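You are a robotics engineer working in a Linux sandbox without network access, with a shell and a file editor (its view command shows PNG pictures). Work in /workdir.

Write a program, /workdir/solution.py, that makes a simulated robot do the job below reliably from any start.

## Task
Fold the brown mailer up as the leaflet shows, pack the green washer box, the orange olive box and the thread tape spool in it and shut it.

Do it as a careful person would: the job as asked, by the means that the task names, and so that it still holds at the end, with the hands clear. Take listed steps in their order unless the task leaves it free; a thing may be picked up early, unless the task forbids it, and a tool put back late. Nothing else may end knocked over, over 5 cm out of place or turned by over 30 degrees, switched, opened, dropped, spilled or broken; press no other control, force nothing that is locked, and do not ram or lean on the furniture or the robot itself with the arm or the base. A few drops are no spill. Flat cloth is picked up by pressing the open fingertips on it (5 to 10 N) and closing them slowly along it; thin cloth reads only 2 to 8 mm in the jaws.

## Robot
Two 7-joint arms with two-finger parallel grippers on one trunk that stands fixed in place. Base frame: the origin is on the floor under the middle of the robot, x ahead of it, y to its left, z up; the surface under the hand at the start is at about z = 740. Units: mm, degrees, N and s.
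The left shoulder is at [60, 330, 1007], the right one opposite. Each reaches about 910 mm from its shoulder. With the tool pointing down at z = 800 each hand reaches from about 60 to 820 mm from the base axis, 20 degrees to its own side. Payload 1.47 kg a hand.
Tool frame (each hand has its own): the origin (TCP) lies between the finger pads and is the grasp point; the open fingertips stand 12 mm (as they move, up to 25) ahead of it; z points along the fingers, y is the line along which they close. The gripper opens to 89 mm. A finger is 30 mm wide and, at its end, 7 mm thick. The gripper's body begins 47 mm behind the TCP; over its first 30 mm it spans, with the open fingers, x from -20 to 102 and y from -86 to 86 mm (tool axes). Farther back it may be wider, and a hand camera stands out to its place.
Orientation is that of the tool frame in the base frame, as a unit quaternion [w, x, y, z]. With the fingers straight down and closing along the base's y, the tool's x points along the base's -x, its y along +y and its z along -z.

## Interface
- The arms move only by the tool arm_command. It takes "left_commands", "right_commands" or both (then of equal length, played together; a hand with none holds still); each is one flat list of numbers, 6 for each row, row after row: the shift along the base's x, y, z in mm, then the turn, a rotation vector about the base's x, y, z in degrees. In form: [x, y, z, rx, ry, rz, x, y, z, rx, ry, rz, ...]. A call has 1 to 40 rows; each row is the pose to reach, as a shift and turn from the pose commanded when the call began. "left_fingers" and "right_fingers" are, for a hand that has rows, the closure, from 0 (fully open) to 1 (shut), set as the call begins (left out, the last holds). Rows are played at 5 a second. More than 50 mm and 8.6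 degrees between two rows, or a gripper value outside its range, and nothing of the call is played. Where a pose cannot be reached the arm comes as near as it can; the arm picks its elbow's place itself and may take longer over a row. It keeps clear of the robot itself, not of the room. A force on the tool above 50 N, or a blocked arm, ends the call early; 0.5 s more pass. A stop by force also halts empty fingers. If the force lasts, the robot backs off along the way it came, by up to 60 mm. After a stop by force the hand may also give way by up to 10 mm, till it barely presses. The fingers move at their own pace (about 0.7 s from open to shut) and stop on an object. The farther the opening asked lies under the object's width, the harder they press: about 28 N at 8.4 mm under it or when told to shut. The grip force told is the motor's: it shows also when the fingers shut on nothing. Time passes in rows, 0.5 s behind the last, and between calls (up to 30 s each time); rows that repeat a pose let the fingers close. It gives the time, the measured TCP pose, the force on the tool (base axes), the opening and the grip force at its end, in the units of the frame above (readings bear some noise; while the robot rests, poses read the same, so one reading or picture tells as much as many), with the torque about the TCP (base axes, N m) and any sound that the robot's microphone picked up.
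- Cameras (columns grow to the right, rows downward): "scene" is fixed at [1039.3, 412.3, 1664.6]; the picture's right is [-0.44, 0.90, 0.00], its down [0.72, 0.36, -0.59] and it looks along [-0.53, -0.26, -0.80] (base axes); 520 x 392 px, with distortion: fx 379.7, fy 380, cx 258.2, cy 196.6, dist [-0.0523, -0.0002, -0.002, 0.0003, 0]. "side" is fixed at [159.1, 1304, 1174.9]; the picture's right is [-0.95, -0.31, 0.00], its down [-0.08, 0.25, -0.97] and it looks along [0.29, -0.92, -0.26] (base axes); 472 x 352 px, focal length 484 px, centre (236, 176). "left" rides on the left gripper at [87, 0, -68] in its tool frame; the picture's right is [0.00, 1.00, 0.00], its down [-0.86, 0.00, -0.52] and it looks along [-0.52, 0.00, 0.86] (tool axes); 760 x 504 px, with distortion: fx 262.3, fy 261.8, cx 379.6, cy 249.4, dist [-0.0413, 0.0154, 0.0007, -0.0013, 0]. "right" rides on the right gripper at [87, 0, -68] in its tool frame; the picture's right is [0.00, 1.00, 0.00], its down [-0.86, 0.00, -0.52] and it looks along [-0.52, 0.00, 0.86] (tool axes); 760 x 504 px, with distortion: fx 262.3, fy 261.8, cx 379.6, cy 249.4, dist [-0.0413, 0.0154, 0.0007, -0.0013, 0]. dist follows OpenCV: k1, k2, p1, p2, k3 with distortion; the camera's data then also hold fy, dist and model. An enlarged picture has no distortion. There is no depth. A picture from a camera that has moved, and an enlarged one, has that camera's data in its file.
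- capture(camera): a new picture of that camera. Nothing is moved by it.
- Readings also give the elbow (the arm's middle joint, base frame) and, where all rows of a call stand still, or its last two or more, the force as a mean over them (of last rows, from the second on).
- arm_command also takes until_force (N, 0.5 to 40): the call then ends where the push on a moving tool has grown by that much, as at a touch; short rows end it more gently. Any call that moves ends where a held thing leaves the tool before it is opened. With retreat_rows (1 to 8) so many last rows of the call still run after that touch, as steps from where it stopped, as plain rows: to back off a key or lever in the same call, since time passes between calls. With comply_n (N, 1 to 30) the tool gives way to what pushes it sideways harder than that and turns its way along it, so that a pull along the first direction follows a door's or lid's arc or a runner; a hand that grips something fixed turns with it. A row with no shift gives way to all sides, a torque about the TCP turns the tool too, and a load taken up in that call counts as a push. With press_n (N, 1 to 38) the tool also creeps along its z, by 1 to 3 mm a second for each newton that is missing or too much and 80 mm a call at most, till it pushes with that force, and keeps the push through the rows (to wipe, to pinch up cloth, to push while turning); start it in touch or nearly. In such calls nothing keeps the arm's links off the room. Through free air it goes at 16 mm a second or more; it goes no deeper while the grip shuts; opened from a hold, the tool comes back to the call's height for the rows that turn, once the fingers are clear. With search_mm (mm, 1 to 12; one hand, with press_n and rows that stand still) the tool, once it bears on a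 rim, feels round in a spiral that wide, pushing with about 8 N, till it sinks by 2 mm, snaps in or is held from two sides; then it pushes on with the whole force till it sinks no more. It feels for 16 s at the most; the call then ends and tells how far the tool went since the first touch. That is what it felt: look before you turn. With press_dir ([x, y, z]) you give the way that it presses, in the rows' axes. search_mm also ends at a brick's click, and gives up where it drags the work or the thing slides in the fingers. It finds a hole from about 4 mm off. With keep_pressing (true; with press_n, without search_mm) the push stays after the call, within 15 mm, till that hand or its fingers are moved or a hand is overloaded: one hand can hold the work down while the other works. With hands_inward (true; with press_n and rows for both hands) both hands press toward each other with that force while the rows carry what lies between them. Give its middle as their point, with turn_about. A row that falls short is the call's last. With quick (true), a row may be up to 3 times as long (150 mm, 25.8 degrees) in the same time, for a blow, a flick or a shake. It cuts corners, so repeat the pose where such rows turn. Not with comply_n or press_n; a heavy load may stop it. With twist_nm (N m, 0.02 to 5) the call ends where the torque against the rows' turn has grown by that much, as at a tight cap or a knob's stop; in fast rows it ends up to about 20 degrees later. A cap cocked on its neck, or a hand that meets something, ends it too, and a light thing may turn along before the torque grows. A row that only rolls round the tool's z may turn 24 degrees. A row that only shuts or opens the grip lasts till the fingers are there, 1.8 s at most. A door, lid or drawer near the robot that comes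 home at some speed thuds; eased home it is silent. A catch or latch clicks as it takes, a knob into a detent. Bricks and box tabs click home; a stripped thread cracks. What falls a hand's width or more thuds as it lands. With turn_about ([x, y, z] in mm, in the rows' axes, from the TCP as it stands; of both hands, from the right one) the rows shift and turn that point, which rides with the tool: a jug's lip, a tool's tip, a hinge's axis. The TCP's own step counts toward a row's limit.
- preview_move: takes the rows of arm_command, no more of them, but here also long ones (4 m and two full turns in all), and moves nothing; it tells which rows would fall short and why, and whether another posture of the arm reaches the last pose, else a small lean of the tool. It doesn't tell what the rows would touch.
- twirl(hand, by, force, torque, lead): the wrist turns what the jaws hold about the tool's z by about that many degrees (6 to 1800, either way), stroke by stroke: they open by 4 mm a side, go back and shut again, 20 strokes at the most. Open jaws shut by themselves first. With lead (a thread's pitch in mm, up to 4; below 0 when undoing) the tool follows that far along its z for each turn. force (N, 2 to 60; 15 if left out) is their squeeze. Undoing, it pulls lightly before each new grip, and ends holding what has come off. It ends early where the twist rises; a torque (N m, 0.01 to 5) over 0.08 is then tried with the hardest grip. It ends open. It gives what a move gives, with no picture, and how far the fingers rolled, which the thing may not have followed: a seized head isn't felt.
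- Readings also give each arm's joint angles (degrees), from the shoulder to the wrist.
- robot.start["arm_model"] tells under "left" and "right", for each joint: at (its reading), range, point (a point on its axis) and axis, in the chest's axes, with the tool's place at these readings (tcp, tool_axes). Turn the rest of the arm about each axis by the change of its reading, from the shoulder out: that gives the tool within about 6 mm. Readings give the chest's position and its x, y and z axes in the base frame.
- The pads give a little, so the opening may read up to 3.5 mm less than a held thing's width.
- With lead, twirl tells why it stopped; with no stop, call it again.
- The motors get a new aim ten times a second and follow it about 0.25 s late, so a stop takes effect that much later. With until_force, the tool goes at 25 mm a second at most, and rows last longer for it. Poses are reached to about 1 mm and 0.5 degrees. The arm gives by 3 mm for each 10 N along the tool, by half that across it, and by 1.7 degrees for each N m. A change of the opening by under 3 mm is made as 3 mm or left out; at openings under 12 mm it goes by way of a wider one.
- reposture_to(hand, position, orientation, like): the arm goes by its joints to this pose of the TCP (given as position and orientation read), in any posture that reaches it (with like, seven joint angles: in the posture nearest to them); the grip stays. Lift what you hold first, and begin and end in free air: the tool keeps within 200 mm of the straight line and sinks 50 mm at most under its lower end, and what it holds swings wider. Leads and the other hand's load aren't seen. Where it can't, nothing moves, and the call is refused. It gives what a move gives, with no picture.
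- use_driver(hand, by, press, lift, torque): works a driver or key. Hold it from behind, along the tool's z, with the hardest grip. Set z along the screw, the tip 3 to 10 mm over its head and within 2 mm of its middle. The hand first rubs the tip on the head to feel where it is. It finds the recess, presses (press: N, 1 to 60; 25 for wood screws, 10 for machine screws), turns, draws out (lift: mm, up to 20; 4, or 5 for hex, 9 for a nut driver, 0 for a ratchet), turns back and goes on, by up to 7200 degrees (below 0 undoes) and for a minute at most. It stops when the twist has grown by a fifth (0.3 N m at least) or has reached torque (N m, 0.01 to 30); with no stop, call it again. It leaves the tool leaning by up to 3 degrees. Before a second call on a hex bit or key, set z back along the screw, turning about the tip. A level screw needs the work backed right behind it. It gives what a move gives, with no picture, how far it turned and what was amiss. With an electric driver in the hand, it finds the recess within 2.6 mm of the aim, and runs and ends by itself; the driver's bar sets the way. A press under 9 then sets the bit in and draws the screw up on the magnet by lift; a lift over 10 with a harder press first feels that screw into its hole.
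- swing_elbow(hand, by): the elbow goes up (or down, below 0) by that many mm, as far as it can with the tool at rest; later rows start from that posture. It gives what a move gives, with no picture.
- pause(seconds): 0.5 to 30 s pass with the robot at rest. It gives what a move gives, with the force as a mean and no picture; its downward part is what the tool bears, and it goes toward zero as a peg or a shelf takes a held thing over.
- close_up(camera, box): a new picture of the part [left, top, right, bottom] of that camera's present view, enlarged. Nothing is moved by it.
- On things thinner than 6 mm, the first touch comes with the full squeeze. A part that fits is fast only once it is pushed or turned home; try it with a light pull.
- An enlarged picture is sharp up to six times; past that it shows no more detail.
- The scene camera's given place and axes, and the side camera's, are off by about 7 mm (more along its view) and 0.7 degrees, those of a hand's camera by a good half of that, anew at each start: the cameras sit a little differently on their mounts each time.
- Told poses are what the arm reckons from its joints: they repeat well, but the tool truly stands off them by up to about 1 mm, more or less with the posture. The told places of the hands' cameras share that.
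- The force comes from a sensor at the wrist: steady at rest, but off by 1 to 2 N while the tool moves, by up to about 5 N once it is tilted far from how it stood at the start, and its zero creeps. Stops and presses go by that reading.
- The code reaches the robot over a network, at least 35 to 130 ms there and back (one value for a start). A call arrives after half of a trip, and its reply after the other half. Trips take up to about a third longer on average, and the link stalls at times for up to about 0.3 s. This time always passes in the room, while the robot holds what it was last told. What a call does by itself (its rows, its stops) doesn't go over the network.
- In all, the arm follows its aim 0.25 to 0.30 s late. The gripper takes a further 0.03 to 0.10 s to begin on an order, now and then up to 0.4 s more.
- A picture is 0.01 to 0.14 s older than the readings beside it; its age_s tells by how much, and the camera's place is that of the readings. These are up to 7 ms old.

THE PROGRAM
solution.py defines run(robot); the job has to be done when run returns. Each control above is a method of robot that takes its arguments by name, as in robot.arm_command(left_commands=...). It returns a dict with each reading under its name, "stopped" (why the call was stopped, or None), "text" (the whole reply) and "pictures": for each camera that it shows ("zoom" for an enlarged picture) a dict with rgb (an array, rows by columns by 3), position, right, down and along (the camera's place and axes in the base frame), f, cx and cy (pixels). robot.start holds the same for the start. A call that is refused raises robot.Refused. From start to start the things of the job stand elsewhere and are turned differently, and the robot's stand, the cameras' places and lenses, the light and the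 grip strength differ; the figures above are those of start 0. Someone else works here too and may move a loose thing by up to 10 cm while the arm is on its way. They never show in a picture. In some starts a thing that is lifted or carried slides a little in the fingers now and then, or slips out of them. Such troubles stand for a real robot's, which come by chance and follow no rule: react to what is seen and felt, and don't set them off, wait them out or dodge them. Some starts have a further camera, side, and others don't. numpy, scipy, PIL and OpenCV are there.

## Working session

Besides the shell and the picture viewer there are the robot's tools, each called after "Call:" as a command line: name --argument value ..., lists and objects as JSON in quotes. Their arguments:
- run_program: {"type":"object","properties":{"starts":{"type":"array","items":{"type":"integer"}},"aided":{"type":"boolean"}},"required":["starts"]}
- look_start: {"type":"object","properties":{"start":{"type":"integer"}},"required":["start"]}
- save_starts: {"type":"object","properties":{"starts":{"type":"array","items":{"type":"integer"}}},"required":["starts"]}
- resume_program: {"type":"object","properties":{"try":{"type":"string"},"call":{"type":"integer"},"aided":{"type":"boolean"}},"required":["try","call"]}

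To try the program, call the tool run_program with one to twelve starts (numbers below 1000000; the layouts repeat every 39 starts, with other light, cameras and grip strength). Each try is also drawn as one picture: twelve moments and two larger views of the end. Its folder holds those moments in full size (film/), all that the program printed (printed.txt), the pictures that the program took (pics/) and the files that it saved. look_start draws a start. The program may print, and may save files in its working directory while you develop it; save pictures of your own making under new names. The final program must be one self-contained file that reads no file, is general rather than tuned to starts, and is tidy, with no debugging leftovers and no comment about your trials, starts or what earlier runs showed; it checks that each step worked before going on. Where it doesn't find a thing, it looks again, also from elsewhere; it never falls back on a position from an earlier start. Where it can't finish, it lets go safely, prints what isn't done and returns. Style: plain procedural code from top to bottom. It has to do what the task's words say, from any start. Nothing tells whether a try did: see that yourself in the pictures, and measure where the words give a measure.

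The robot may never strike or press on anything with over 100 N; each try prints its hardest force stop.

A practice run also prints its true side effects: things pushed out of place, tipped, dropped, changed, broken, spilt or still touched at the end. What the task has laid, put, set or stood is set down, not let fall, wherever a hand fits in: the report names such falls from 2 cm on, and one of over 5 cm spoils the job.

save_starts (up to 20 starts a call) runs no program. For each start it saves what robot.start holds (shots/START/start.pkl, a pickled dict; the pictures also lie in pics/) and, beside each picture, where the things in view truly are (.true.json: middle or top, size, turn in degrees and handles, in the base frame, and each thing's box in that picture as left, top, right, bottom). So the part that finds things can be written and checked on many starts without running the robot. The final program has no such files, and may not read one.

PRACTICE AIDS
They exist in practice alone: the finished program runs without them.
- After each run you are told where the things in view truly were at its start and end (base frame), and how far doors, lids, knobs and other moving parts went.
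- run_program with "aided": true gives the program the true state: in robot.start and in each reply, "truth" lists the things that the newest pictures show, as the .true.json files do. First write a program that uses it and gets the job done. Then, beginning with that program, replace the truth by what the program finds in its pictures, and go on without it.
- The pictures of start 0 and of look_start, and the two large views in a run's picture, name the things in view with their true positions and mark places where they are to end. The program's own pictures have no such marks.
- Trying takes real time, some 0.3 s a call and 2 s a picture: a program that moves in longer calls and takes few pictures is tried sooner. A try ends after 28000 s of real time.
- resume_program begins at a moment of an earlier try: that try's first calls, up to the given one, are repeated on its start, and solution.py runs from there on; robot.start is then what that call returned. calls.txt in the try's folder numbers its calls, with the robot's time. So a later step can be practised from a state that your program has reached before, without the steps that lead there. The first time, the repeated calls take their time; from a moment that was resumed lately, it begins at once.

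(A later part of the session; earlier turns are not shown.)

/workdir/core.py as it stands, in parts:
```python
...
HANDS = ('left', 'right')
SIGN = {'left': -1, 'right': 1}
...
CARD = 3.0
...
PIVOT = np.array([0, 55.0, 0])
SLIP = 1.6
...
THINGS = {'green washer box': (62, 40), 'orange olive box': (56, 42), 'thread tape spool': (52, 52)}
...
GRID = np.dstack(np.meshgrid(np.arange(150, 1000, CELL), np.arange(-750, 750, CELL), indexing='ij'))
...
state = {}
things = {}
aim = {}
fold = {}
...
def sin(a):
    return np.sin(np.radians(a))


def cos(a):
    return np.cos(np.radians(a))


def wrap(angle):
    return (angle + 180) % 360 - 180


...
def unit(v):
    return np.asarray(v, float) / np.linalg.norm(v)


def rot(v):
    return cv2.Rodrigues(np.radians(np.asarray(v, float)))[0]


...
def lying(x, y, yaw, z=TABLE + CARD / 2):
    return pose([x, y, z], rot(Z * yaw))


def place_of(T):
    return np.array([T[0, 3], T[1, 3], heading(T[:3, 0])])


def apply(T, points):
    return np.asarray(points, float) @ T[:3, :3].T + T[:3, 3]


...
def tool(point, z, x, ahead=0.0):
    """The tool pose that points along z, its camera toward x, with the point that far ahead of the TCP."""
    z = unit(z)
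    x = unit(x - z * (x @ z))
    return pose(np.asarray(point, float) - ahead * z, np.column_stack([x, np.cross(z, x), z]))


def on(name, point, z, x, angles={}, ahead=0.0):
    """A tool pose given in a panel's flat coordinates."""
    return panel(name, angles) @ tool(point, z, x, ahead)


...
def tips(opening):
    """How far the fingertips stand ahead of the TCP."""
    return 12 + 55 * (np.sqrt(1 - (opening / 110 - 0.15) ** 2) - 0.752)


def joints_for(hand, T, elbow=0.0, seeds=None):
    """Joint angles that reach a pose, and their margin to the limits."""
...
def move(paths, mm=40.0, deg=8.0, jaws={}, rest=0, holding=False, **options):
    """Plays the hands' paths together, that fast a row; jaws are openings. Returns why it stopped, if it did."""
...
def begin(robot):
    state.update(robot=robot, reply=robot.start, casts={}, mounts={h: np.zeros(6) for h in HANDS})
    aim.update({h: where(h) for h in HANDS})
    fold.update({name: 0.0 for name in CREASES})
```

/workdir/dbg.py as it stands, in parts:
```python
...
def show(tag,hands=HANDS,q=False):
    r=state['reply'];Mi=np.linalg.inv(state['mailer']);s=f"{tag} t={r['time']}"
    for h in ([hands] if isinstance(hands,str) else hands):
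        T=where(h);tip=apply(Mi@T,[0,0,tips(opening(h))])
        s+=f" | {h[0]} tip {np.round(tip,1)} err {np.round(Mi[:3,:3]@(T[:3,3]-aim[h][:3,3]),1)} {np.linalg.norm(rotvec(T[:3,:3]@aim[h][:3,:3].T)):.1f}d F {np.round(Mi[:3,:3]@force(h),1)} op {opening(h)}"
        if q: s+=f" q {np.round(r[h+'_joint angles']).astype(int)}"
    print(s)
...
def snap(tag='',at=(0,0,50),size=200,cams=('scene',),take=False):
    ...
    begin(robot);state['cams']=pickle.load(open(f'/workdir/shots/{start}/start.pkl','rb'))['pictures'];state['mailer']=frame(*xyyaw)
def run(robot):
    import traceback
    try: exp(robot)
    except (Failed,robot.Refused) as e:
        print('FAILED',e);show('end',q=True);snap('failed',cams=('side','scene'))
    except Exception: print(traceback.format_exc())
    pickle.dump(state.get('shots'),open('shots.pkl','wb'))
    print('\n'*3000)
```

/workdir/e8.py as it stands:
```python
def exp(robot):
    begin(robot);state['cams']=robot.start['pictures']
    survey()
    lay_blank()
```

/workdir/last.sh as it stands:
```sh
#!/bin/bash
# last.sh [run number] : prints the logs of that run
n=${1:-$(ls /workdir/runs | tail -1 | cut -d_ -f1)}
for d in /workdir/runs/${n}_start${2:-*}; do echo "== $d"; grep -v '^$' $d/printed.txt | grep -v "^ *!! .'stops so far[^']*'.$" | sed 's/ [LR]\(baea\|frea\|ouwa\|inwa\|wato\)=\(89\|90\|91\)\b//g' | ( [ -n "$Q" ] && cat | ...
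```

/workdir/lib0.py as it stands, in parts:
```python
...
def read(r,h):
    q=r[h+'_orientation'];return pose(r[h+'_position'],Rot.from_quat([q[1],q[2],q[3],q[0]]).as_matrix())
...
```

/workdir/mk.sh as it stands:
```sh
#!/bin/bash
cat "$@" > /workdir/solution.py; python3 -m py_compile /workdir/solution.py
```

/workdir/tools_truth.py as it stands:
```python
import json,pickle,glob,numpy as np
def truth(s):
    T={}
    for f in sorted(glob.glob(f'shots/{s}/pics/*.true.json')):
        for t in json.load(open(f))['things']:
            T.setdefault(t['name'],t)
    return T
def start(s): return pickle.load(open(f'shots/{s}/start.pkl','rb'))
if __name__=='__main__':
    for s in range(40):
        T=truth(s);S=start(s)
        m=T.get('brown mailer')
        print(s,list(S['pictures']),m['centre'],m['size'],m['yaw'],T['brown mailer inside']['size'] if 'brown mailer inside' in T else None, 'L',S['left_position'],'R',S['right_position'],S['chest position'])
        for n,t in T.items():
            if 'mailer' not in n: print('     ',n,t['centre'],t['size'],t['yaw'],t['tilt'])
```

```bash
cd /workdir && cp core.py see.py lay.py fold.py dbg.py bak/ && python3 - <<'E'
s=open('dbg.py').read()
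i=s.index("def run(robot):")
s=s[:i]+'''import copy,os
KEEP=('mailer','edge','mounts','casts')
class Proxy:
    def __init__(s,r): s.r=r;s.n=0;s.log={};s.start=r.start;s.Refused=r.Refused
    def __getattr__(s,k):
        f=getattr(s.r,k)
        def g(**kw):
            s.log[s.n]=copy.deepcopy(({k:state[k] for k in KEEP if k in state},things,aim,fold))
            r=f(**kw);s.n+=1;return r
        return g
def mark(tag): print(f"#{tag} call={state['robot'].n} t={state['reply']['time']}")
def resume(robot,*cands):
    """cands: (try name, call); picks the one whose time fits."""
    begin(robot);t=robot.start.get('time')
    for name,call in cands:
        d='/workdir/runs/'+name;L=dict((int(l.split()[0]),float(l.split()[1])) for l in open(d+'/calls.txt') if l[0].isdigit())
        if call in L and abs(L[call]-t)<.25: break
    else: raise Exception(f'no candidate at {t}')
    robot.n=call;start=int(name.split('start')[1].split('_')[0])
    if os.path.exists(d+'/states.pkl'):
        log,extra=pickle.load(open(d+'/states.pkl','rb'));robot.log.update({k:v for k,v in log.items() if k<call})
        st,th,ai,fo=log[call];state.update(extra);state.update(st);things.update(th);aim.update(ai);fold.update(fo)
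    else:
        sh=[x for x in pickle.load(open(d+'/shots.pkl','rb')) if x[0]<=t+.3][-1]
        fold.update(sh[3]);state.update(mailer=lying(*sh[4]),mounts=sh[5],casts=sh[6])
        lines=open(d+'/printed.txt').read().split('\\n')
        state['edge']=float([l for l in lines if l.startswith('@ survey')][0].split('edge ')[1].split()[0])
        l=[l for l in lines if l.startswith('@ mailer') and float(l.split('t=')[1].split()[0])<=t+.3][-1]
        state['mailer']=lying(*map(float,l.split('[')[1].split(']')[0].split()))
        state['table']=np.float32((GRID[...,0]>state['edge']+20)&(GRID[...,0]<state['edge']+450)&(np.abs(GRID[...,1])<600));state['bare']=state['table']
        things.update({n:None for n in THINGS})
        state['cams']=pickle.load(open(f'/workdir/shots/{start}/start.pkl','rb'))['pictures']
    print('resumed',name,call,np.round(place_of(state['mailer']),1))
    return name,call
def run(robot):
    import traceback
    robot=Proxy(robot)
    try: exp(robot)
    except (Failed,robot.Refused) as e:
        print('FAILED',e);show('end',q=True);snap('failed',cams=('side','scene'))
    except Exception: print(traceback.format_exc())
    robot.log[robot.n]=copy.deepcopy(({k:state[k] for k in KEEP if k in state},things,aim,fold))
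    pickle.dump((robot.log,{k:state[k] for k in ('table','bare','cams') if k in state}),open('states.pkl','wb'))
    pickle.dump(state.get('shots'),open('shots.pkl','wb'))
    print('\\n'*3000)
'''
open('dbg.py','w').write(s)
E
cat k4.py; cat runs/034_start28/printed.txt | grep -v '^$' | sed -n 1,48p | cut -c1-330; sed -n 1,75p runs/034_start28/calls.txt | awk '{printf "%s:%s:%s ",$1,$2,substr($4,1,4)}'
```

```text
exec(open('core.py').read())
np.set_printoptions(linewidth=200,suppress=True)
for mx in (415,488):
  state['mailer']=lying(mx,0,-90)
  for hand in ('left',):
    s=SIGN[hand]
    for lean in (0,10,20):
      def jaws(x, z, slope, width=60):
        inward = np.array([-s * sin(slope), 0, cos(slope)])
        along = np.array([-s * cos(slope), 0, -sin(slope)]) * cos(lean) + Y * sin(lean)
        return on('base', np.array([s * x, -10, z]) + inward * width / 2, along, -Y, ahead=tips(width))
      for el in (0,-30,30):
        print(mx,lean,el,[ (round(m),int(q[6]),int(q[4]),int(q[3])) for q,m in (joints_for(hand,jaws(*p),el) for p in [(310,90,40),(236,15,40),(165,57,40),(96.5,52,40),(96,45,68),(96,8,90)])])
@ survey t=10.9 match 0.96 [544.5 220.1 129.1] ERR [-0.7 -0.3  0.1] edge 280.0 mounts [[-2.6, 3.1, -2.1, 0.2, -0.0, -0.1], [-0.9, 0.9, -7.8, 0.0, -0.2, -0.2]] | g [326 441  78] ERR [0. 2.] 1 | o [502 412 112] ERR [2. 1.] -3 | t [ 585 -235  128] ERR [0. 0.] -0
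@ orange olive box t=22.1 | o [500 412 114] s0.78 ERR [0. 1.] -1
grasped t=27.1 | l tip [177.2 -86.2   5.1] err [ 0.1  0.1 -0. ] 0.2d F [-0.  -0.1  0.1] op 56.1
set down t=33.3 | l tip [ 250.8 -113.1    5.2] err [0. 0. 0.] 0.0d F [-0.1 -0.1  0.5] op 56.1
@ orange olive box t=36.5 | o [474 487 114] s0.75 ERR [-1.  1.] 0
@ thread tape spool t=40.5 | t [ 584 -237  122] s0.82 ERR [-1. -2.] 0
grasped t=45.7 | r tip [-380.   257.6    3.4] err [-0.2  0.1  0.4] 0.3d F [-0.1 -0.1  0.1] op 51.7
set down t=52.0 | r tip [-436.9  282.     3.6] err [0. 0. 0.] 0.0d F [ 0.1 -0.2  0.6] op 51.7
@ thread tape spool t=55.2 | t [ 601 -298   22] s0.83 ERR [-1. -2.] -0
@ mailer t=62.4 match 0.97 [544.1 220.8 129.1] ERR [-1.1  0.7  0.2]
pressed t=71.4 | l tip [ 59.9 -60.5   0.5] err [0. 0. 0.] 0.0d F [ 3.2  3.  12.9] op 0.0 | r tip [ 43.7 108.5   0.2] err [0. 0. 0.] 0.0d F [-1.5  5.4 12. ] op 0.0
@ meant t=80.2 [ 447.4  131.3 -174.6]
@ mailer t=86.3 match 0.95 [ 470.5  102.7 -174.1] ERR [-0.5  0.3 -0. ]
pressed t=93.4 | l tip [-62.1 -35.    0.4] err [0. 0. 0.] 0.0d F [ 4.8 -3.1 12.8] op 0.0 | r tip [70.1 71.7  0.2] err [0. 0. 0.] 0.0d F [ 4.2  3.  12.4] op 0.0
   !! ['stops so far: 1, the hardest at 50 N', 'stopped in row 8 (left hand): the force on the tool passed its limit at 50 N (the readings are from after the stop); the commanded pose is now the mea']
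   !! ['stops so far: 1, the hardest at 50 N']
   !! ['stops so far: 1, the hardest at 50 N']
@ meant t=97.9 [ 376.4   40.7 -117.8]
   !! ['stops so far: 1, the hardest at 50 N']
   !! ['stops so far: 1, the hardest at 50 N']
   !! ['stops so far: 1, the hardest at 50 N']
@ mailer t=103.3 match 0.97 [ 451.3   82.2 -162.6] ERR [-0.3  0.2  0.2]
   !! ['stops so far: 1, the hardest at 50 N']
   !! ['stops so far: 1, the hardest at 50 N']
   !! ['stops so far: 1, the hardest at 50 N']
pressed t=111.0 | l tip [-74.9 -15.6   0.6] err [0. 0. 0.] 0.0d F [ 3.4 -3.8 12.9] op 0.0 | r tip [75.8 63.   0.6] err [0. 0. 0.] 0.0d F [ 3.7  2.6 12.5] op 0.0
   !! ['stops so far: 2, the hardest at 50 N', 'stopped in row 4 (left hand): the force on the tool passed its limit at 50 N (the readings are from after the stop); the commanded pose is now the mea']
   !! ['stops so far: 2, the hardest at 50 N']
   !! ['stops so far: 2, the hardest at 50 N']
@ meant t=115.6 [ 372.2   30.5 -106.4]
   !! ['stops so far: 2, the hardest at 50 N']
   !! ['stops so far: 2, the hardest at 50 N']
   !! ['stops so far: 2, the hardest at 50 N']
@ mailer t=121.5 match 0.97 [ 446.6   78.1 -159.6] ERR [-0.   0.3  0.2]
   !! ['stops so far: 2, the hardest at 50 N']
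   !! ['stops so far: 2, the hardest at 50 N']
   !! ['stops so far: 2, the hardest at 50 N']
pressed t=130.5 | l tip [-78.1 -11.    0.5] err [0. 0. 0.] 0.0d F [ 2.4 -4.8 12.6] op 0.0 | r tip [77.3 59.3  0.6] err [0. 0. 0.] 0.0d F [ 5.1  2.6 12.9] op 0.0
   !! ['stops so far: 3, the hardest at 50 N', 'stopped in row 9 (right hand): the force on the tool passed its limit at 50 N (the readings are from after the stop); the commanded pose is now the me']
   !! ['stops so far: 3, the hardest at 50 N']
   !! ['stops so far: 3, the hardest at 50 N']
@ meant t=135.3 [ 371.5   27.7 -103.3]
   !! ['stops so far: 3, the hardest at 50 N']
   !! ['stops so far: 3, the hardest at 50 N']
   !! ['stops so far: 3, the hardest at 50 N']
@ mailer t=140.6 match 0.93 [ 425.1   62.  -146.1] ERR [-0.3  0.5 -0. ]
   !! ['stops so far: 3, the hardest at 50 N']
   !! ['stops so far: 3, the hardest at 50 N']
1:4.3:repo 2:6.0:arm_ 3:6.1:capt 4:6.3:capt 5:9.2:repo 6:10.9:arm_ 7:11.0:capt 8:11.3:capt 9:19.8:repo 10:22.1:arm_ 11:22.2:capt 12:23.8:arm_ 13:25.5:arm_ 14:27.1:arm_ 15:28.4:arm_ 16:29.8:arm_ 17:30.7:arm_ 18:33.3:arm_ 19:35.0:arm_ 20:36.5:arm_ 21:36.6:capt 22:39.1:repo 23:40.5:arm_ 24:40.7:capt 25:42.3:arm_ 26:44.0:arm_ 27:45.7:arm_ 28:47.0:arm_ 29:48.5:arm_ 30:49.3:arm_ 31:52.0:arm_ 32:53.7:arm_ 33:55.2:arm_ 34:55.3:capt 35:58.7:repo 36:60.7:repo 37:62.4:arm_ 38:62.5:capt 39:62.7:capt 40:66.9:arm_ 41:69.0:arm_ 42:71.4:arm_ 43:77.7:arm_ 44:78.8:arm_ 45:80.2:arm_ 46:82.2:repo 47:84.2:repo 48:86.3:arm_ 49:86.4:capt 50:86.6:capt 51:89.6:arm_ 52:90.9:arm_ 53:93.4:arm_ 54:95.5:arm_ 55:96.6:arm_ 56:97.9:arm_ 57:99.6:repo 58:101.2:repo 59:103.3:arm_ 60:103.5:capt 61:103.7:capt 62:107.2:arm_ 63:108.5:arm_ 64:111.0:arm_ 65:112.5:arm_ 66:114.3:arm_ 67:115.6:arm_ 68:117.5:repo 69:119.4:repo 70:121.5:arm_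 71:121.7:capt 72:121.9:capt 73:125.8:arm_ 74:127.9:arm_ 75:130.5:arm_ 
```

```bash
cd /workdir && cat geo.py && cat fake.py && cat reach.py
```

```text
exec(open('/workdir/k2.py').read().split("if __name__")[0])
def mir(p,s): return [(s*x,y) for x,y in p]
OUT={'base':[(-93.3,-56.5),(93.3,-56.5),(93.3,56.5),(-93.3,56.5)],
 'front wall':[(-90,-125.3),(90,-125.3),(90,-56.5),(-90,-56.5)],'back wall':[(-90,56.5),(90,56.5),(90,125.6),(-90,125.6)],
 'lid':[(-82,125.6),(82,125.6),(82,235),(-82,235)],'tuck flap':[(-76,235),(76,235),(76,287),(66,297),(-66,297),(-76,287)]}
ear=[(90,59.6),(137.5,59.6),(141.5,63.5),(141.5,108.4),(117.3,121.9),(90,123.6)]
for n,s in SIGN.items():
    OUT[f'{n} back ear']=mir(ear,s);OUT[f'{n} front ear']=[(s*x,-y) for x,y in ear]
    OUT[f'{n} outer wall']=mir([(93.3,-58),(162.4,-58),(162.4,58),(93.3,58)],s)
    OUT[f'{n} wall top']=mir([(162.4,-56),(169.1,-54),(169.1,54),(162.4,56)],s)
    OUT[f'{n} inner wall']=mir([(169.1,-54),(235.5,-51),(235.5,51),(169.1,54)],s)
    OUT[f'{n} lid wing']=mir([(82,128),(100.8,133.6),(117,145.4),(130.8,160.6),(141,175),(141,207.4),(82,228.4)],s)
def boxpts(f,z0,z1,step=4):
    P=[]
    for z in np.linspace(z0,z1,int(abs(z1-z0)/step)+2):
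        x0,x1,y0,y1=f(z)
        xs=np.linspace(x0,x1,int((x1-x0)/step)+2);ys=np.linspace(y0,y1,int(abs(y1-y0)/step)+2)
        if z in(z0,z1): P+=[(x,y,z) for x in xs for y in ys]
        else: P+=[(x,y,z) for x in xs for y in(y0,y1)]+[(x,y,z) for x in(x0,x1) for y in ys]
    return np.array(P)
_g={}
def gripper(w):
    if w not in _g:
        t=tips(w);G={}
        for s in(1,-1):
            G['finger'+'+-'[s<0]]=boxpts(lambda z:(-15,15,s*w/2,s*(w/2+np.interp(t-z,[0,38,46],[7,14,17]))),t,t-46,2.5)
            G['knuckle'+'+-'[s<0]]=boxpts(lambda z:(-12,12,s*np.interp(z,[-47,t-46],[min(w/2,15),w/2]),s*np.interp(z,[-80,-62,t-61,t-46],[45,max(56,w/2+40),w/2+32,w/2+17])),t-46,-80)
        G['body']=boxpts(lambda z:(-np.interp(z,[-140,-77,-47],[38,24,20]),np.interp(z,[-140,-77,-47],[38,24,20]),-np.interp(z,[-140,-100,-47],[40,52,45]),np.interp(z,[-140,-100,-47],[40,52,45])),-47,-140)
        G['camera']=np.vstack([apply(pose([87,0,-68],rot([0,-31,0])),boxpts(lambda z:(-17,17,-17,17),0,-36)),boxpts(lambda z:(np.interp(z,[-125,-85],[30,80]),np.interp(z,[-125,-85],[44,94]),-5,5),-85,-125)])
        G['plug']=boxpts(lambda z:(-50,-25,-18,18),-85,-125)
        G['wrist']=np.array([(45*cos(a),45*sin(a),z) for a in range(0,360,10) for z in range(-150,-300,-6)])
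        _g[w]=G
    return _g[w]
def pdist(P,poly):
    poly=np.array(poly,float);q=P[:,:2];d=np.full(len(q),1e9);ins=np.zeros(len(q),bool)
    for a,b in zip(poly,np.roll(poly,-1,0)):
        t=np.clip((q-a)@(b-a)/((b-a)@(b-a)),0,1);d=np.minimum(d,np.linalg.norm(q-a-t[:,None]*(b-a),axis=1))
        ins^=((a[1]>q[:,1])!=(b[1]>q[:,1]))&(q[:,0]<(b[0]-a[0])*(q[:,1]-a[1])/(b[1]-a[1]+1e-12)+a[0])
    d[ins]=0
    return np.hypot(d,np.maximum(np.abs(P[:,2])-1.5,0))
def clear(T,w,angles={},limit=8,skip=(),other=None):
    out=[]
    G={k:apply(T,P) for k,P in gripper(w).items()}
    for n in OUT:
        if n in skip: continue
        Pi=np.linalg.inv(panel(n,angles))
        for k,P in G.items():
            d=pdist(apply(Pi,P),OUT[n]).min()
            if d<limit: out.append(f'{k}|{n}:{d:.0f}')
    for k,P in G.items():
        if P[:,2].min()-740<limit: out.append(f'{k}|table:{P[:,2].min()-740:.0f}')
    if other:
        from scipy.spatial import cKDTree
        for k2,Q in gripper(other[1]).items():
            tr=cKDTree(apply(other[0],Q))
            for k,P in G.items():
                d=tr.query(P)[0].min()
                if d<limit+12: out.append(f'{k}|OTHER {k2}:{d:.0f}')
    return ' '.join(out)
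def trace(h,path,el=0):
    q=None
    for T in path:
        q,m=joints_for(h,T,el,None if q is None else [q]);print('   ',np.round(q).astype(int),round(m))
def place(x,y,yaw): state['mailer']=pose([x,y,741.3],rot([0,0,yaw]))
def fk(hand,q):
    p,R=np.array([60,-330.0*SIGN[hand],1007]),np.eye(3)
    for i in range(7):
        p=p+R@LINKS[i];R=R@rot((Y if i%2 else Z*SIGN[hand])*q[i])
    return pose(p+R@LINKS[7],R*[-1,-1,1])
def swingcheck(hand,A,B,w,limit=25,other=None,n=12):
    qa,qb=joints_for(hand,A)[0],joints_for(hand,B)[0]
    for t in np.linspace(0,1,n):
        c=clear(fk(hand,qa+(qb-qa)*t),w,limit=limit,other=other)
        if c: print(f'   swing {t:.2f}',c[:170])
# kinematic stand-in: python3 fake.py START [-c]   (world follows the program's belief)
import sys,os,inspect,time
from tools_truth import truth,start
exec(compile(open('solution.py').read(),'solution.py','exec'))
src=open('geo.py').read();exec(src[src.index('def boxpts'):]);OUT=OUTLINES
class Fake:
    class Refused(Exception): pass
    def __init__(s,n,coll):
        s.start=start(n);s.T=truth(n);s.r={k:v for k,v in s.start.items() if k!='pictures'};s.t=0;s.coll=coll;s.calls=0;s.pics=0
        s.q={h:np.array(s.r[h+'_joint angles']) for h in HANDS};s.P={};s.w={h:88.8 for h in HANDS};s.said={}
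        for h in HANDS:
            w,x,y,z=s.r[h+'_orientation'];s.P[h]=pose(s.r[h+'_position'],Rotation.from_quat([x,y,z,w]).as_matrix())
        s.edge={0:380,1:430,7:430,8:330,9:330,10:280,11:430,14:430,15:430,16:330,20:330,24:330,25:330,26:330,28:280,29:430,30:280,31:430,32:330,33:330,34:280,36:330,37:430,38:430}.get(n,380)+2
    def who(s): return [f.function for f in inspect.stack(0) if f.filename=='solution.py' and f.function not in('move','go','run','exp','<listcomp>')]
    def say(s,key,text):
        k=('<'.join(s.who()[:3]),key)
        if k not in s.said: print('  ##',k[0],text)
        s.said[k]=1
    def reply(s,stopped=None):
        s.calls+=1
        for h in HANDS:
            x,y,z,w=Rotation.from_matrix(s.P[h][:3,:3]).as_quat()
            s.r.update({h+'_position':s.P[h][:3,3].tolist(),h+'_orientation':[w,x,y,z],h+'_opening':s.w[h],h+'_joint angles':s.q[h]})
        s.r.update(time=round(s.t,1),stopped=stopped,text='',heard='click, click');return dict(s.r)
    def hit(s,h,T,limit,tag):
        if s.coll and 'mailer' in state and (not ONLY or set(s.who())&set(ONLY)):
            o=OTHER[h];c=clear(T,round(s.w[h]/4)*4,limit=limit,other=(s.P[o],round(s.w[o]/4)*4) if np.linalg.norm(s.P[o][:3,3]-T[:3,3])<330 else None)
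            for part in __import__('re').findall(r'\S+\|[^:]+:-?\d+',c):
                if tag=='swing' or not part.startswith('finger') or 'OTHER' in part: s.say((h,tag,part.split(':')[0]),f'{h} {tag} {part}')
    def arm_command(s,**k):
        n=0;P0=dict(s.P);who=s.who();stop=None
        for h in HANDS:
            if h+'_fingers' in k:
                assert h+'_commands' in k
                s.w[h]=(1-k[h+'_fingers'])*88.8
                if s.w[h]<1:
                    s.w[h]=0 if set(who[:3])&{'slide_blank','fold_ears','open_lid_wide','nudge'} else 9.3 if set(who)&{'roll_side','hold_wall'} else 3
                    if 'pick_up' in who: s.w[h]=[f.frame.f_locals['across'] for f in inspect.stack(0) if f.function=='pick_up'][0]-1
        rows={h:np.reshape(k[h+'_commands'],(-1,6)) for h in HANDS if h+'_commands' in k};n=len(list(rows.values())[0]);assert n<=40 and all(len(r)==n for r in rows.values())
        if 'until_force' in k and who[0] in('bear_down',): n=min(n,5);stop='touch'
        for i in range(n):
            for h,r in rows.items():
                T=pose(P0[h][:3,3]+r[i,:3],rot(r[i,3:])@P0[h][:3,:3])
                assert np.linalg.norm(T[:3,3]-s.P[h][:3,3])<=50 and np.linalg.norm(rotvec(T[:3,:3]@s.P[h][:3,:3].T))<=8.6
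                if np.abs(T-s.P[h]).max()>1e-3:
                    q,m=joints_for(h,T,0,[s.q[h]])
                    if m<8 or np.abs(q-s.q[h]).max()>30 or q[3]<35: s.say((h,'ik'),f'{h} IK margin {m:.0f} q {np.round(q).astype(int)} jump {np.abs(q-s.q[h]).max():.0f}')
                    s.q[h]=q;s.P[h]=T;s.hit(h,T,3,'row');REC.append((who,h,np.linalg.inv(state['mailer'])@T,False))
        if who[0]=='set_down' and 'put_in' in who and 'until_force' in k:
            nm=[f.frame.f_locals['name'] for f in inspect.stack(0) if f.function=='put_in'][0];things[nm]=place_of(state['mailer']@lying(PLACES[nm][2],PLACES[nm][1],0))
        for h in HANDS: s.r[h+'_wrist_force']=[0,0,22. if who[0]=='bear_down' and k.get(h+'_commands',[0]*3)[2]<0 and not stop else 0]
        s.t+=n*.2+.6;return s.reply(stop)
    def reposture_to(s,hand,position,orientation,like):
        w,x,y,z=orientation;T=pose(position,Rotation.from_quat([x,y,z,w]).as_matrix());q,m=joints_for(hand,T,0,[like])
        if m<8 or q[3]<35: s.say((hand,'ik'),f'{hand} swing IK margin {m:.0f} q {np.round(q).astype(int)}')
        if np.abs(q-s.q[hand]).max()>170: s.say((hand,'big'),f'{hand} big swing {np.round(s.q[hand]).astype(int)} -> {np.round(q).astype(int)}')
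        for t in np.linspace(0,1,14): s.hit(hand,fk(hand,s.q[hand]+(q-s.q[hand])*t),18,'swing')
        REC.append((s.who(),hand,np.linalg.inv(state.get('mailer',np.eye(4)))@T,True))
        s.t+=1+np.abs(q-s.q[hand]).max()/35;s.q[hand]=q;s.P[hand]=T;return s.reply()
    def pause(s,seconds): s.t+=seconds;return s.reply()
    def close_up(s,camera,box): return {'pictures':{'zoom':{'rgb':np.zeros((30,40,3),np.uint8)}}}
    def capture(s,camera):
        s.pics+=1
        if camera not in HANDS: return {'pictures':{camera:s.start['pictures'][camera]}}
        C=s.P[camera]@pose([87,0,-68],np.column_stack([[0,1,0],unit([-.857,0,-.516]),unit([-.516,0,.857])]))
        p=dict(position=C[:3,3],right=C[:3,0],down=C[:3,1],along=C[:3,2],f=262.3,cx=379.6,cy=249.4)
        v={'hand':camera,'pose':C,'focal':262.3,'centre':[379.6,249.4]};im=np.full((504,760,3),(150,138,128),np.uint8)
        def fill(P,col):
            P=np.array(P,float)
            if ((P-C[:3,3])@C[:3,2]).min()>10: cv2.fillConvexPoly(im,cv2.convexHull(np.int32(project(v,P,np.zeros(6))*16)),col,cv2.LINE_AA,4)
        for x in range(s.edge,1000,100):
            for y in range(-600,700,100): fill([(x+a,y+b,740) for a in(0,101) for b in(0,101)],(170,170,170))
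        m=s.T['brown mailer'];pl=place_of(state['mailer']) if 'mailer' in state else [*m['centre'][:2],m['yaw']]
        for b in slabs(panels_at(pl,())): fill(b,(170,142,107))
        for n,col in zip(THINGS,((40,120,60),(200,90,40),(40,50,110))):
            t=things.get(n);t=[*s.T[n]['centre'][:2],s.T[n]['yaw']] if t is None else t;l,w=THINGS[n]
            sh=[(26*cos(a),26*sin(a)) for a in range(0,360,15)] if l==w else [(a*l/2,b*w/2) for a in(-1,1) for b in(-1,1)]
            fill(apply(lying(*t,740),[(x,y,z) for x,y in sh for z in(0,16)]),col)
            if l==w: fill(apply(lying(*t,740),[(x,y,16) for x,y in sh]),(230,230,230));fill(apply(lying(*t,740),[(x*.45,y*.45,16) for x,y in sh]),(60,70,120))
        cast=state['casts'].get(camera,np.zeros(3));g=np.exp([cast[0]/2-cast[1]/3,cast[1]/6,-cast[0]/2-cast[1]/3])
        p['rgb']=np.uint8(np.clip(im*g,0,255));return {'pictures':{camera:p}}
REC=[]
ONLY=[a[2:] for a in sys.argv if a.startswith('--')]
os.makedirs('/tmp/fk',exist_ok=True)
for n in [int(a) for a in sys.argv[1:] if a.isdigit()]:
    print('==== start',n);state.clear();things.clear();fold.clear();os.chdir('/workdir');F=Fake(n,'-c' in sys.argv);os.chdir('/tmp/fk')
    if '-q' in sys.argv: show=snap=lambda *a,**k:None
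    _p=print;print=lambda *a,**k:None if a and isinstance(a[0],str) and a[0].startswith('\n\n\n') else _p(*a,**k)
    run(F);print=_p;print('time',round(F.t),'calls',F.calls,'pictures',F.pics)
    pickle.dump(REC,open('/workdir/rec.pkl','wb'))
import pickle,sys
exec(open('core.py').read())
R=pickle.load(open('rec.pkl','rb'))
G={}
cur={}
for who,h,T,sw in R:
    w=[x for x in who if x not in('swing_to','swing_both','part','fold_tray','close_mailer','set_jaws','grip_card')]
    if not w or set(w)&{'survey','lay_blank','pick_up','carry','rise','look_for'}: continue
    G.setdefault((w[-1] if w[-1]!='pack' else 'pack/'+w[0],h),[]).append((T,sw))
def ev(h,L,M):
    q=None;mm=999;e=999;E=0
    for i,(T,sw) in enumerate(L):
        if not sw and i%3 and i!=len(L)-1: continue
        q,m=joints_for(h,M@T,0,None if sw or q is None else [q])
        if m<-3: q,m=joints_for(h,M@T)
        mm=min(mm,m);e=min(e,q[3]);E=max(E,q[3])
    return mm,e,E
P=eval(sys.argv[1]);only=sys.argv[2:]
print(' '*28,*[f'{str(p):>15}' for p in P])
for (n,h),L in G.items():
    if only and not any(o in n for o in only): continue
    print(f'{n:22} {h:5}',*['%5.0f %4.0f %4.0f'%ev(h,L,lying(*p)) for p in P])
```

```bash
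cd /workdir && cat > e10.py <<'E'
def exp(robot):
    resume(robot,('034_start28',64))
    target = lying(state['edge'] + 90, 15, -90)
    turn = np.clip(wrap(place_of(target)[2] - place_of(state['mailer'])[2]), -90 / SLIP, 90 / SLIP)
    start = apply(state['mailer'], PIVOT)
    shift = apply(target, PIVOT) - start
    shift *= min(1, 120 / np.linalg.norm(shift))
    def fingertip(hand, share, height=0.0):
        turned = rot(Z * SLIP * turn * (share - 0.5))
        middle = start + shift / 2 + (SLIP * shift + 3 * unit(shift)) * (share - 0.5)
        return tool(middle + turned @ [-35, -SIGN[hand] * 85, CARD / 2 + height], -Z, turned[:, 0], tips(0))
    A={h:np.linalg.inv(fingertip(h, 0)) @ aim[h] for h in HANDS}
    show('pressed',q=True);snap('0',size=320,cams=('scene',),take=True)
    for t in np.linspace(0,1,21)[1:]:
        P={h:fingertip(h,t)@A[h] for h in HANDS}
        for h in HANDS: P[h][2,3]=aim[h][2,3]
        why=move(P,mm=15,deg=5,press_n=15)
        if why: print(state['reply']['text'])
        if why or round(t*20)%2==0:
            snap(f'{t:.2f}',size=320,take=True);show(f'{t:.2f}',q=True)
        if why: break
E
./mk.sh core.py see.py lay.py fold.py dbg.py e10.py
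```

```text
(no output)
```

Call:
resume_program --try "034_start28" --call 64 --aided true

```text
start 28: the program ran to its end; ended at 126 s after 19 calls; force stops 2, the hardest at 50 N; side effects: spares mailer is still touched; spares mailer back is still touched; spares mailer right back ear is still touched; picture: runs/035_start28/film.png
truly, at the start (base frame, mm): brown mailer middle [545.0, 220.0, 741.0], turned 129.0 degrees; green washer box middle [326.0, 439.0, 748.0], turned -103.0 degrees; brown mailer inside top [542.0, 218.0, 743.0], turned 129.0 degrees; orange olive box middle [500.0, 411.0, 748.0], turned -65.0 degrees; thread tape spool middle [585.0, -235.0, 748.0], turned 35.0 degrees; brown mailer right inner wall middle [418.0, 378.0, 741.0], turned to 0.0 degrees (shut 90.0, open 0.0); brown mailer right wall top middle [441.0, 349.0, 741.0], turned to 0.0 degrees (shut 90.0, open 0.0); brown mailer right outer wall middle [465.0, 320.0, 741.0], turned to -0.0 degrees (shut 90.0, open 0.0); brown mailer right back ear middle [403.0, 253.0, 741.0], turned to 0.0 degrees (shut 90.0, open 0.0); brown mailer right front ear middle [543.0, 366.0, 741.0], turned to -0.0 degrees (shut 90.0, open 0.0); brown mailer tuck flap middle [338.0, 53.0, 741.0], turned to -0.0 degrees (shut 90.0, open 0.0); brown mailer lid middle [405.0, 107.0, 741.0], turned to -0.0 degrees (shut 90.0, open 0.0); brown mailer left lid wing middle [473.0, 23.0, 741.0], turned to 0.0 degrees (shut 90.0, open 0.0); brown mailer right lid wing middle [337.0, 190.0, 741.0], turned to 0.0 degrees (shut 90.0, open 0.0); brown mailer back wall middle [474.0, 163.0, 741.0], turned to -0.0 degrees (shut 90.0, open 0.0); brown mailer left back ear middle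 [548.0, 74.0, 741.0], turned to 0.0 degrees (shut 90.0, open 0.0)
truly, at the end (base frame, mm): brown mailer middle [417.0, 50.0, 742.0], turned -139.0 degrees; green washer box middle [326.0, 439.0, 748.0], turned -103.0 degrees; brown mailer inside top [420.0, 47.0, 743.0], turned -139.0 degrees; orange olive box middle [475.0, 486.0, 748.0], turned -66.0 degrees; thread tape spool middle [602.0, -296.0, 748.0], turned 34.0 degrees; brown mailer right back ear middle [390.0, -93.0, 742.0], turned to 0.1 degrees (shut 90.0, open 0.0); brown mailer front wall middle [357.0, 118.0, 742.0], turned to 0.0 degrees (shut 90.0, open 0.0); brown mailer back wall middle [478.0, -18.0, 741.0], turned to -0.0 degrees (shut 90.0, open 0.0); brown mailer right lid wing middle [456.0, -156.0, 742.0], turned to 0.6 degrees (shut 90.0, open 0.0); brown mailer right outer wall middle [321.0, -35.0, 742.0], turned to 0.1 degrees (shut 90.0, open 0.0); brown mailer left front ear middle [444.0, 193.0, 742.0], turned to 0.3 degrees (shut 90.0, open 0.0); brown mailer lid middle [537.0, -85.0, 742.0], turned to 0.0 degrees (shut 90.0, open 0.0); brown mailer left outer wall middle [513.0, 135.0, 742.0], turned to 0.0 degrees (shut 90.0, open 0.0); brown mailer right wall top middle [293.0, -60.0, 742.0], turned to 0.0 degrees (shut 90.0, open 0.0); brown mailer right front ear middle [272.0, 41.0, 742.0], turned to 0.4 degrees (shut 90.0, open 0.0); brown mailer right inner wall middle [265.0, -84.0, 742.0], turned to -0.1 degrees (shut 90.0, open 0.0)
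truly, parts that move: brown mailer right inner wall turns from 90 (shut) to 0 (open) degrees: 0 at the start, -0.1 to 0 on the way, -0.1 at the end; brown mailer right wall top turns from 90 (shut) to 0 (open) degrees: 0 at the start, 0 to 0.5 on the way, 0 at the end; brown mailer right outer wall turns from 90 (shut) to 0 (open) degrees: -0 at the start, -0 to 0.2 on the way, 0.1 at the end; brown mailer right back ear turns from 90 (shut) to 0 (open) degrees: 0 at the start, 0 to 0.7 on the way, 0.1 at the end; brown mailer right front ear turns from 90 (shut) to 0 (open) degrees: -0 at the start, -0 to 0.4 on the way, 0.4 at the end; brown mailer tuck flap turns from 90 (shut) to 0 (open) degrees: -0 at the start, -0 to 0.5 on the way, 0.5 at the end; brown mailer lid turns from 90 (shut) to 0 (open) degrees: -0 at the start, -0 to 0.1 on the way, 0 at the end; brown mailer left lid wing turns from 90 (shut) to 0 (open) degrees: 0 at the start, 0 to 0.7 on the way, 0.6 at the end
```

```bash
cd /workdir && Q=1 W=330 ./last.sh
```

```text
== /workdir/runs/035_start28
resumed 034_start28 64 [451.3 82.2 -162.6]
pressed t=111.0 | l tip [-74.8 -15.6 0.6] err [0. 0. 0.] 0.0d F [3.4 -3.8 12.9] op 0.0 q [38 25 -13 121 10 35 -27] | r tip [75.7 63. 0.5] err [0. 0. 0.] 0.0d F [3.7 2.6 12.5] op 0.0 q [31 21 13 128 -8 32 95]
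0 ANG ([452.0, 82.0, 741.0], -163.0, 0)
0.10 ANG ([446.0, 78.0, 741.0], -159.0, 0)
0.10 t=113.6 | l tip [-65.1 -20.8 0.9] err [0. 0. 0.] 0.0d F [-4.4 1.8 14.3] op 0.0 q [40 23 -15 125 10 33 -18] | r tip [77.5 69.4 0.5] err [0. 0. 0.] 0.0d F [-2.4 -5.9 11.9] op 0.0 q [28 19 15 131 -9 30 86]
0.20 ANG ([437.0, 72.0, 741.0], -155.0, 0)
0.20 t=115.7 | l tip [-56.8 -28.6 0.6] err [0. 0. 0.] 0.0d F [-7.6 1.9 15.] op 0.0 q [44 20 -17 130 10 31 -8] | r tip [78.4 75.1 0.5] err [0. 0. 0.] 0.0d F [-0.7 -6.1 16.1] op 0.0 q [25 18 16 133 -10 30 76]
0.30 ANG ([430.0, 66.0, 741.0], -150.0, 0)
0.30 t=118.0 | l tip [-47. -34.5 1.] err [0. 0. 0.] 0.0d F [-6. 0.4 16.6] op 0.0 q [47 17 -18 134 11 30 2] | r tip [79. 80.4 0.8] err [0. 0. 0.] 0.0d F [-1.1 -5.3 15.6] op 0.0 q [22 17 17 134 -11 30 66]
0.40 ANG ([425.0, 61.0, 741.0], -146.0, 0)
0.40 t=120.4 | l tip [-37.4 -40.4 0.8] err [0. 0. 0.] 0.0d F [-6.3 0.5 15.3] op 0.0 q [50 15 -20 137 10 28 13] | r tip [79.2 84. 0.8] err [0. 0. 0.] 0.0d F [0.1 -7.4 15.6] op 0.0 q [19 17 19 134 -11 30 56]
0.50 ANG ([421.0, 54.0, 741.0], -142.0, 0)
0.50 t=122.8 | l tip [-25. -48.2 1.] err [0. 0. 0.] 0.0d F [-6.7 -0.3 16.2] op 0.0 q [54 13 -21 140 10 28 26] | r tip [79. 87. 0.8] err [0. 0. 0.] 0.0d F [2. -6. 16.] op 0.0 q [16 17 20 135 -12 30 46]
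 !! ['stopped in row 1 (left hand): the force on the tool passed its limit at 50 N (the readings are from after the stop); the commanded pose is now the mea']
time: 125.7
left_position: [393.9, 99.4, 767.3]
left_orientation: [-0.002, 0.998, 0.067, 0.001]
left_wrist_force: [0.2, 0.1, 0.0]
left_wrist_torque: [-0.03, 0.02, 0.0]
left_opening: 0.0
left_finger_force: 22.9
left_joint angles: [57.4, 11.7, -21.7, 142.3, 8.9, 27.2, 36.0]
left_elbow: [133.9, 250.0, 1284.0]
right_position: [417.2, -68.5, 767.2]
right_orientation: [-0.003, 0.997, 0.072, 0.0]
right_wrist_force: [0.2, 0.0, 0.3]
right_wrist_torque: [-0.07, 0.07, 0.0]
right_opening: 0.0
right_finger_force: 22.0
right_joint angles: [14.0, 17.2, 21.2, 134.5, -11.8, 29.8, 36.3]
right_elbow: [185.1, -279.0, 1272.1]
left joints allow a turn about the tool's z of: [220.0, -180.0]
right joints allow a turn about the tool's z of: [150.0, -250.0]
chest position: [0.1, -0.0, 1007.1]
chest axes: [[1.0, 0.0, 0.0], [0.0, 1.0, 0.0], [0.0, 0.0, 1.0]]
stops so far: 2, the hardest at 50 N
stopped in row 1 (left hand): the force on the tool passed its limit at 50 N (the readings are from after the stop); the commanded pose is now the measured one
0.60 ANG ([417.0, 50.0, 742.0], -139.0, 0)
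0.60 t=125.7 | l tip [-15.3 -52.5 1.] err [0. 0. 0.] 0.0d F [-0.2 0.1 0.] op 0.0 q [57 12 -22 142 9 27 36] | r tip [78.2 88.8 0.9] err [0. 0. 0.] 0.0d F [-0.2 0.1 0.3] op 0.0 q [14 17 21 134 -12 30 36]
```

```bash
cd /workdir && export OMP_NUM_THREADS=1
cat > k5.py <<'E'
exec(open('core.py').read())
np.set_printoptions(linewidth=220,suppress=True)
hand='left';s=-1
for mx in (415,488):
 for my,yaw in ((0,0),(0,15),(0,30),(-80,0),(-80,15),(-80,30),(0,-15),(0,-30)):
    state['mailer']=lying(mx,my,-90+yaw)
    for lean in (0,12):
      def jaws(x, z, slope, width=60):
        inward = np.array([-s * sin(slope), 0, cos(slope)])
        along = np.array([-s * cos(slope), 0, -sin(slope)]) * cos(lean) + Y * sin(lean)
        return on('base', np.array([s * x, -10, z]) + inward * width / 2, along, -Y, ahead=tips(width))
      out=[];q=None
      for p in [(96,8,90),(96,45,68),(96.5,40,50),(96.5,40,35),(165,17,35),(236,15,35),(310,30,35)]:
        q,m=joints_for(hand,jaws(*p),0,None if q is None else [q]);out.append((round(m),int(q[6]),int(q[4]),int(q[5]),int(q[3])))
      print(mx,my,yaw,lean,*out)
E
python3 k5.py
```

```text
415 0 0 0 (32, -142, 0, 29, 136) (1, 173, 43, 27, 144) (35, 138, 74, 37, 145) (35, 121, 83, 53, 145) (35, 115, 75, 57, 146) (37, 114, 64, 62, 144) (41, 115, 53, 68, 139)
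415 0 0 12 (37, -117, -26, 16, 144) (10, 164, 60, 9, 150) (30, 121, 99, 26, 150) (28, 109, 104, 46, 153) (27, 104, 93, 52, 154) (28, 104, 79, 57, 153) (32, 106, 65, 63, 148)
415 0 15 0 (42, -125, 0, 28, 138) (4, -171, 47, 17, 150) (28, 138, 95, 26, 152) (25, 117, 107, 44, 156) (20, 111, 97, 50, 161) (17, 109, 82, 55, 163) (18, 111, 62, 62, 162)
415 0 15 12 (37, -97, -28, 21, 143) (10, -165, 49, -1, 156) (29, 110, 130, 15, 152) (20, 101, 133, 38, 160) (14, 97, 121, 46, 167) (9, 98, 101, 51, 171) (9, 103, 76, 58, 171)
415 0 30 0 (41, -108, 0, 28, 139) (26, -148, 44, 7, 155) (28, 128, 126, 14, 152) (19, 108, 139, 35, 161) (9, 104, 130, 43, 172) (-1, 108, 109, 47, 182) (-8, 119, 67, 61, 188)
415 0 30 12 (39, -81, -26, 26, 141) (25, -55, -59, 1, 155) (-4, 77, 178, 9, 149) (5, 86, 170, 32, 162) (6, 87, 161, 40, 175) (-6, 94, 142, 40, 187) (-174, 138, 63, 58, 206)
415 -80 0 0 (40, -135, 0, 33, 124) (-1, -176, 42, 24, 136) (32, 143, 80, 32, 138) (40, 123, 94, 47, 140) (37, 117, 88, 52, 144) (35, 115, 77, 57, 146) (36, 116, 64, 62, 145)
415 -80 0 12 (49, -112, -23, 22, 132) (-3, -177, 50, 6, 142) (39, 123, 108, 20, 141) (34, 108, 117, 40, 146) (30, 104, 109, 47, 151) (27, 103, 95, 51, 154) (27, 107, 79, 57, 154)
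415 -80 15 0 (54, -118, 0, 32, 126) (17, -158, 42, 15, 141) (35, 140, 103, 19, 142) (32, 116, 121, 38, 148) (24, 110, 115, 44, 157) (17, 109, 102, 49, 164) (12, 113, 80, 55, 168)
415 -80 15 12 (50, -94, -24, 27, 130) (32, -107, -9, -1, 149) (23, -98, -26, -33, 157) (22, -102, -28, -61, 159) (16, -111, -37, -70, 165) (10, -123, -53, -69, 170) (9, -123, -81, -56, 171)
415 -80 30 0 (54, -101, 0, 32, 127) (35, -127, 29, 6, 146) (35, 123, 139, 8, 140) (20, 102, 155, 30, 151) (17, 99, 152, 38, 163) (5, 101, 142, 41, 176) (-14, 128, 111, 34, 194)
415 -80 30 12 (53, -78, -22, 32, 128) (36, -50, -53, 7, 144) (19, 56, -156, 8, 139) (2, 78, -173, 30, 151) (-3, 80, -177, 38, 165) (-1, 83, 175, 40, 178) (-13, 96, 160, 19, 193)
415 0 -15 0 (16, -158, 0, 30, 133) (13, 161, 37, 36, 136) (38, 136, 58, 48, 135) (49, 123, 66, 62, 132) (52, 119, 59, 66, 128) (56, 119, 51, 71, 122) (55, 120, 44, 78, 114)
415 0 -15 12 (33, -141, -18, 13, 143) (24, 150, 54, 20, 145) (37, 123, 77, 37, 143) (39, 113, 82, 55, 141) (43, 109, 74, 59, 138) (48, 110, 64, 64, 133) (56, 112, 55, 70, 125)
415 0 -30 0 (0, -174, 0, 31, 129) (23, 151, 31, 44, 127) (41, 134, 46, 58, 122) (50, 125, 53, 72, 116) (52, 122, 48, 76, 108) (52, 122, 42, 82, 98) (51, 124, 38, 91, 84)
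415 0 -30 12 (5, -170, -4, 12, 141) (35, 140, 47, 30, 137) (48, 123, 61, 48, 132) (54, 116, 65, 64, 127) (61, 114, 59, 68, 120) (60, 115, 52, 73, 110) (57, 117, 46, 81, 98)
488 0 0 0 (27, -147, 0, 34, 123) (1, 173, 39, 32, 130) (32, 142, 67, 41, 132) (49, 126, 78, 55, 132) (49, 121, 72, 59, 132) (51, 120, 63, 63, 130) (54, 120, 54, 70, 125)
488 0 0 12 (46, -128, -20, 19, 132) (9, 165, 52, 14, 139) (42, 127, 89, 29, 138) (41, 114, 97, 47, 140) (40, 109, 89, 52, 140) (41, 109, 79, 57, 139) (45, 111, 67, 62, 136)
488 0 15 0 (44, -131, 0, 33, 125) (2, -172, 43, 22, 137) (32, 143, 85, 29, 140) (37, 121, 100, 45, 143) (33, 115, 93, 50, 148) (30, 114, 82, 55, 150) (30, 115, 67, 61, 150)
488 0 15 12 (49, -107, -23, 23, 132) (5, -170, 46, 3, 144) (39, 120, 115, 17, 142) (33, 106, 124, 38, 148) (27, 102, 115, 45, 154) (23, 102, 101, 50, 158) (21, 105, 83, 55, 159)
488 0 30 0 (54, -114, 0, 32, 127) (22, -152, 41, 12, 143) (37, 138, 110, 17, 143) (31, 113, 128, 36, 150) (21, 108, 123, 43, 159) (13, 108, 109, 48, 168) (6, 113, 85, 54, 174)
488 0 30 12 (50, -90, -24, 28, 130) (33, -83, -33, 0, 148) (21, -100, -16, -34, 159) (20, -101, -20, -63, 161) (13, -110, -28, -74, 167) (7, -124, -43, -77, 174) (2, -133, -74, -58, 178)
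488 -80 0 0 (34, -140, 0, 38, 111) (-2, -176, 37, 30, 123) (27, 148, 71, 36, 126) (46, 129, 86, 49, 127) (50, 123, 82, 54, 130) (49, 121, 73, 58, 131) (50, 122, 63, 64, 131)
488 -80 0 12 (52, -122, -18, 25, 121) (-4, -178, 43, 11, 131) (44, 131, 95, 23, 131) (47, 115, 107, 41, 134) (43, 110, 101, 47, 138) (40, 109, 91, 51, 140) (40, 111, 78, 57, 140)
488 -80 15 0 (51, -123, 0, 37, 114) (15, -160, 38, 20, 129) (27, 147, 90, 23, 132) (44, 122, 110, 39, 137) (36, 116, 107, 45, 144) (30, 114, 97, 49, 151) (26, 116, 82, 55, 155)
488 -80 15 12 (61, -103, -21, 29, 120) (36, -138, 19, 3, 137) (49, 120, 124, 11, 131) (38, 104, 137, 32, 140) (32, 100, 131, 40, 149) (24, 100, 120, 45, 157) (18, 104, 101, 49, 163)
488 -80 30 0 (66, -107, 0, 37, 115) (40, -135, 30, 11, 134) (35, 139, 118, 11, 132) (33, 110, 141, 30, 141) (28, 105, 140, 38, 152) (17, 105, 131, 42, 164) (5, 112, 112, 44, 176)
488 -80 30 12 (63, -86, -20, 34, 117) (44, -70, -38, 6, 136) (-1, 72, -175, 3, 127) (2, 85, 173, 27, 141) (6, 86, 168, 36, 154) (14, 88, 160, 40, 167) (1, 96, 143, 37, 179)
488 0 -15 0 (11, -163, 0, 35, 119) (13, 162, 33, 41, 121) (34, 140, 53, 52, 120) (46, 129, 62, 66, 116) (49, 125, 57, 69, 112) (50, 125, 50, 75, 106) (49, 126, 44, 82, 96)
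488 0 -15 12 (22, -152, -11, 17, 131) (23, 152, 48, 24, 132) (47, 128, 70, 41, 129) (54, 119, 77, 57, 127) (57, 116, 70, 61, 123) (59, 116, 63, 66, 117) (57, 118, 55, 72, 109)
488 0 -30 0 (-4, -179, 0, 37, 115) (23, 152, 28, 50, 111) (37, 137, 43, 64, 105) (45, 130, 50, 78, 98) (46, 128, 46, 82, 88) (45, 129, 42, 90, 75) (42, 133, 39, 101, 53)
488 0 -30 12 (-4, -178, 0, 17, 128) (33, 141, 42, 35, 123) (48, 127, 56, 52, 117) (53, 122, 62, 67, 111) (54, 120, 57, 72, 102) (53, 122, 51, 78, 91) (50, 125, 46, 87, 76)
```

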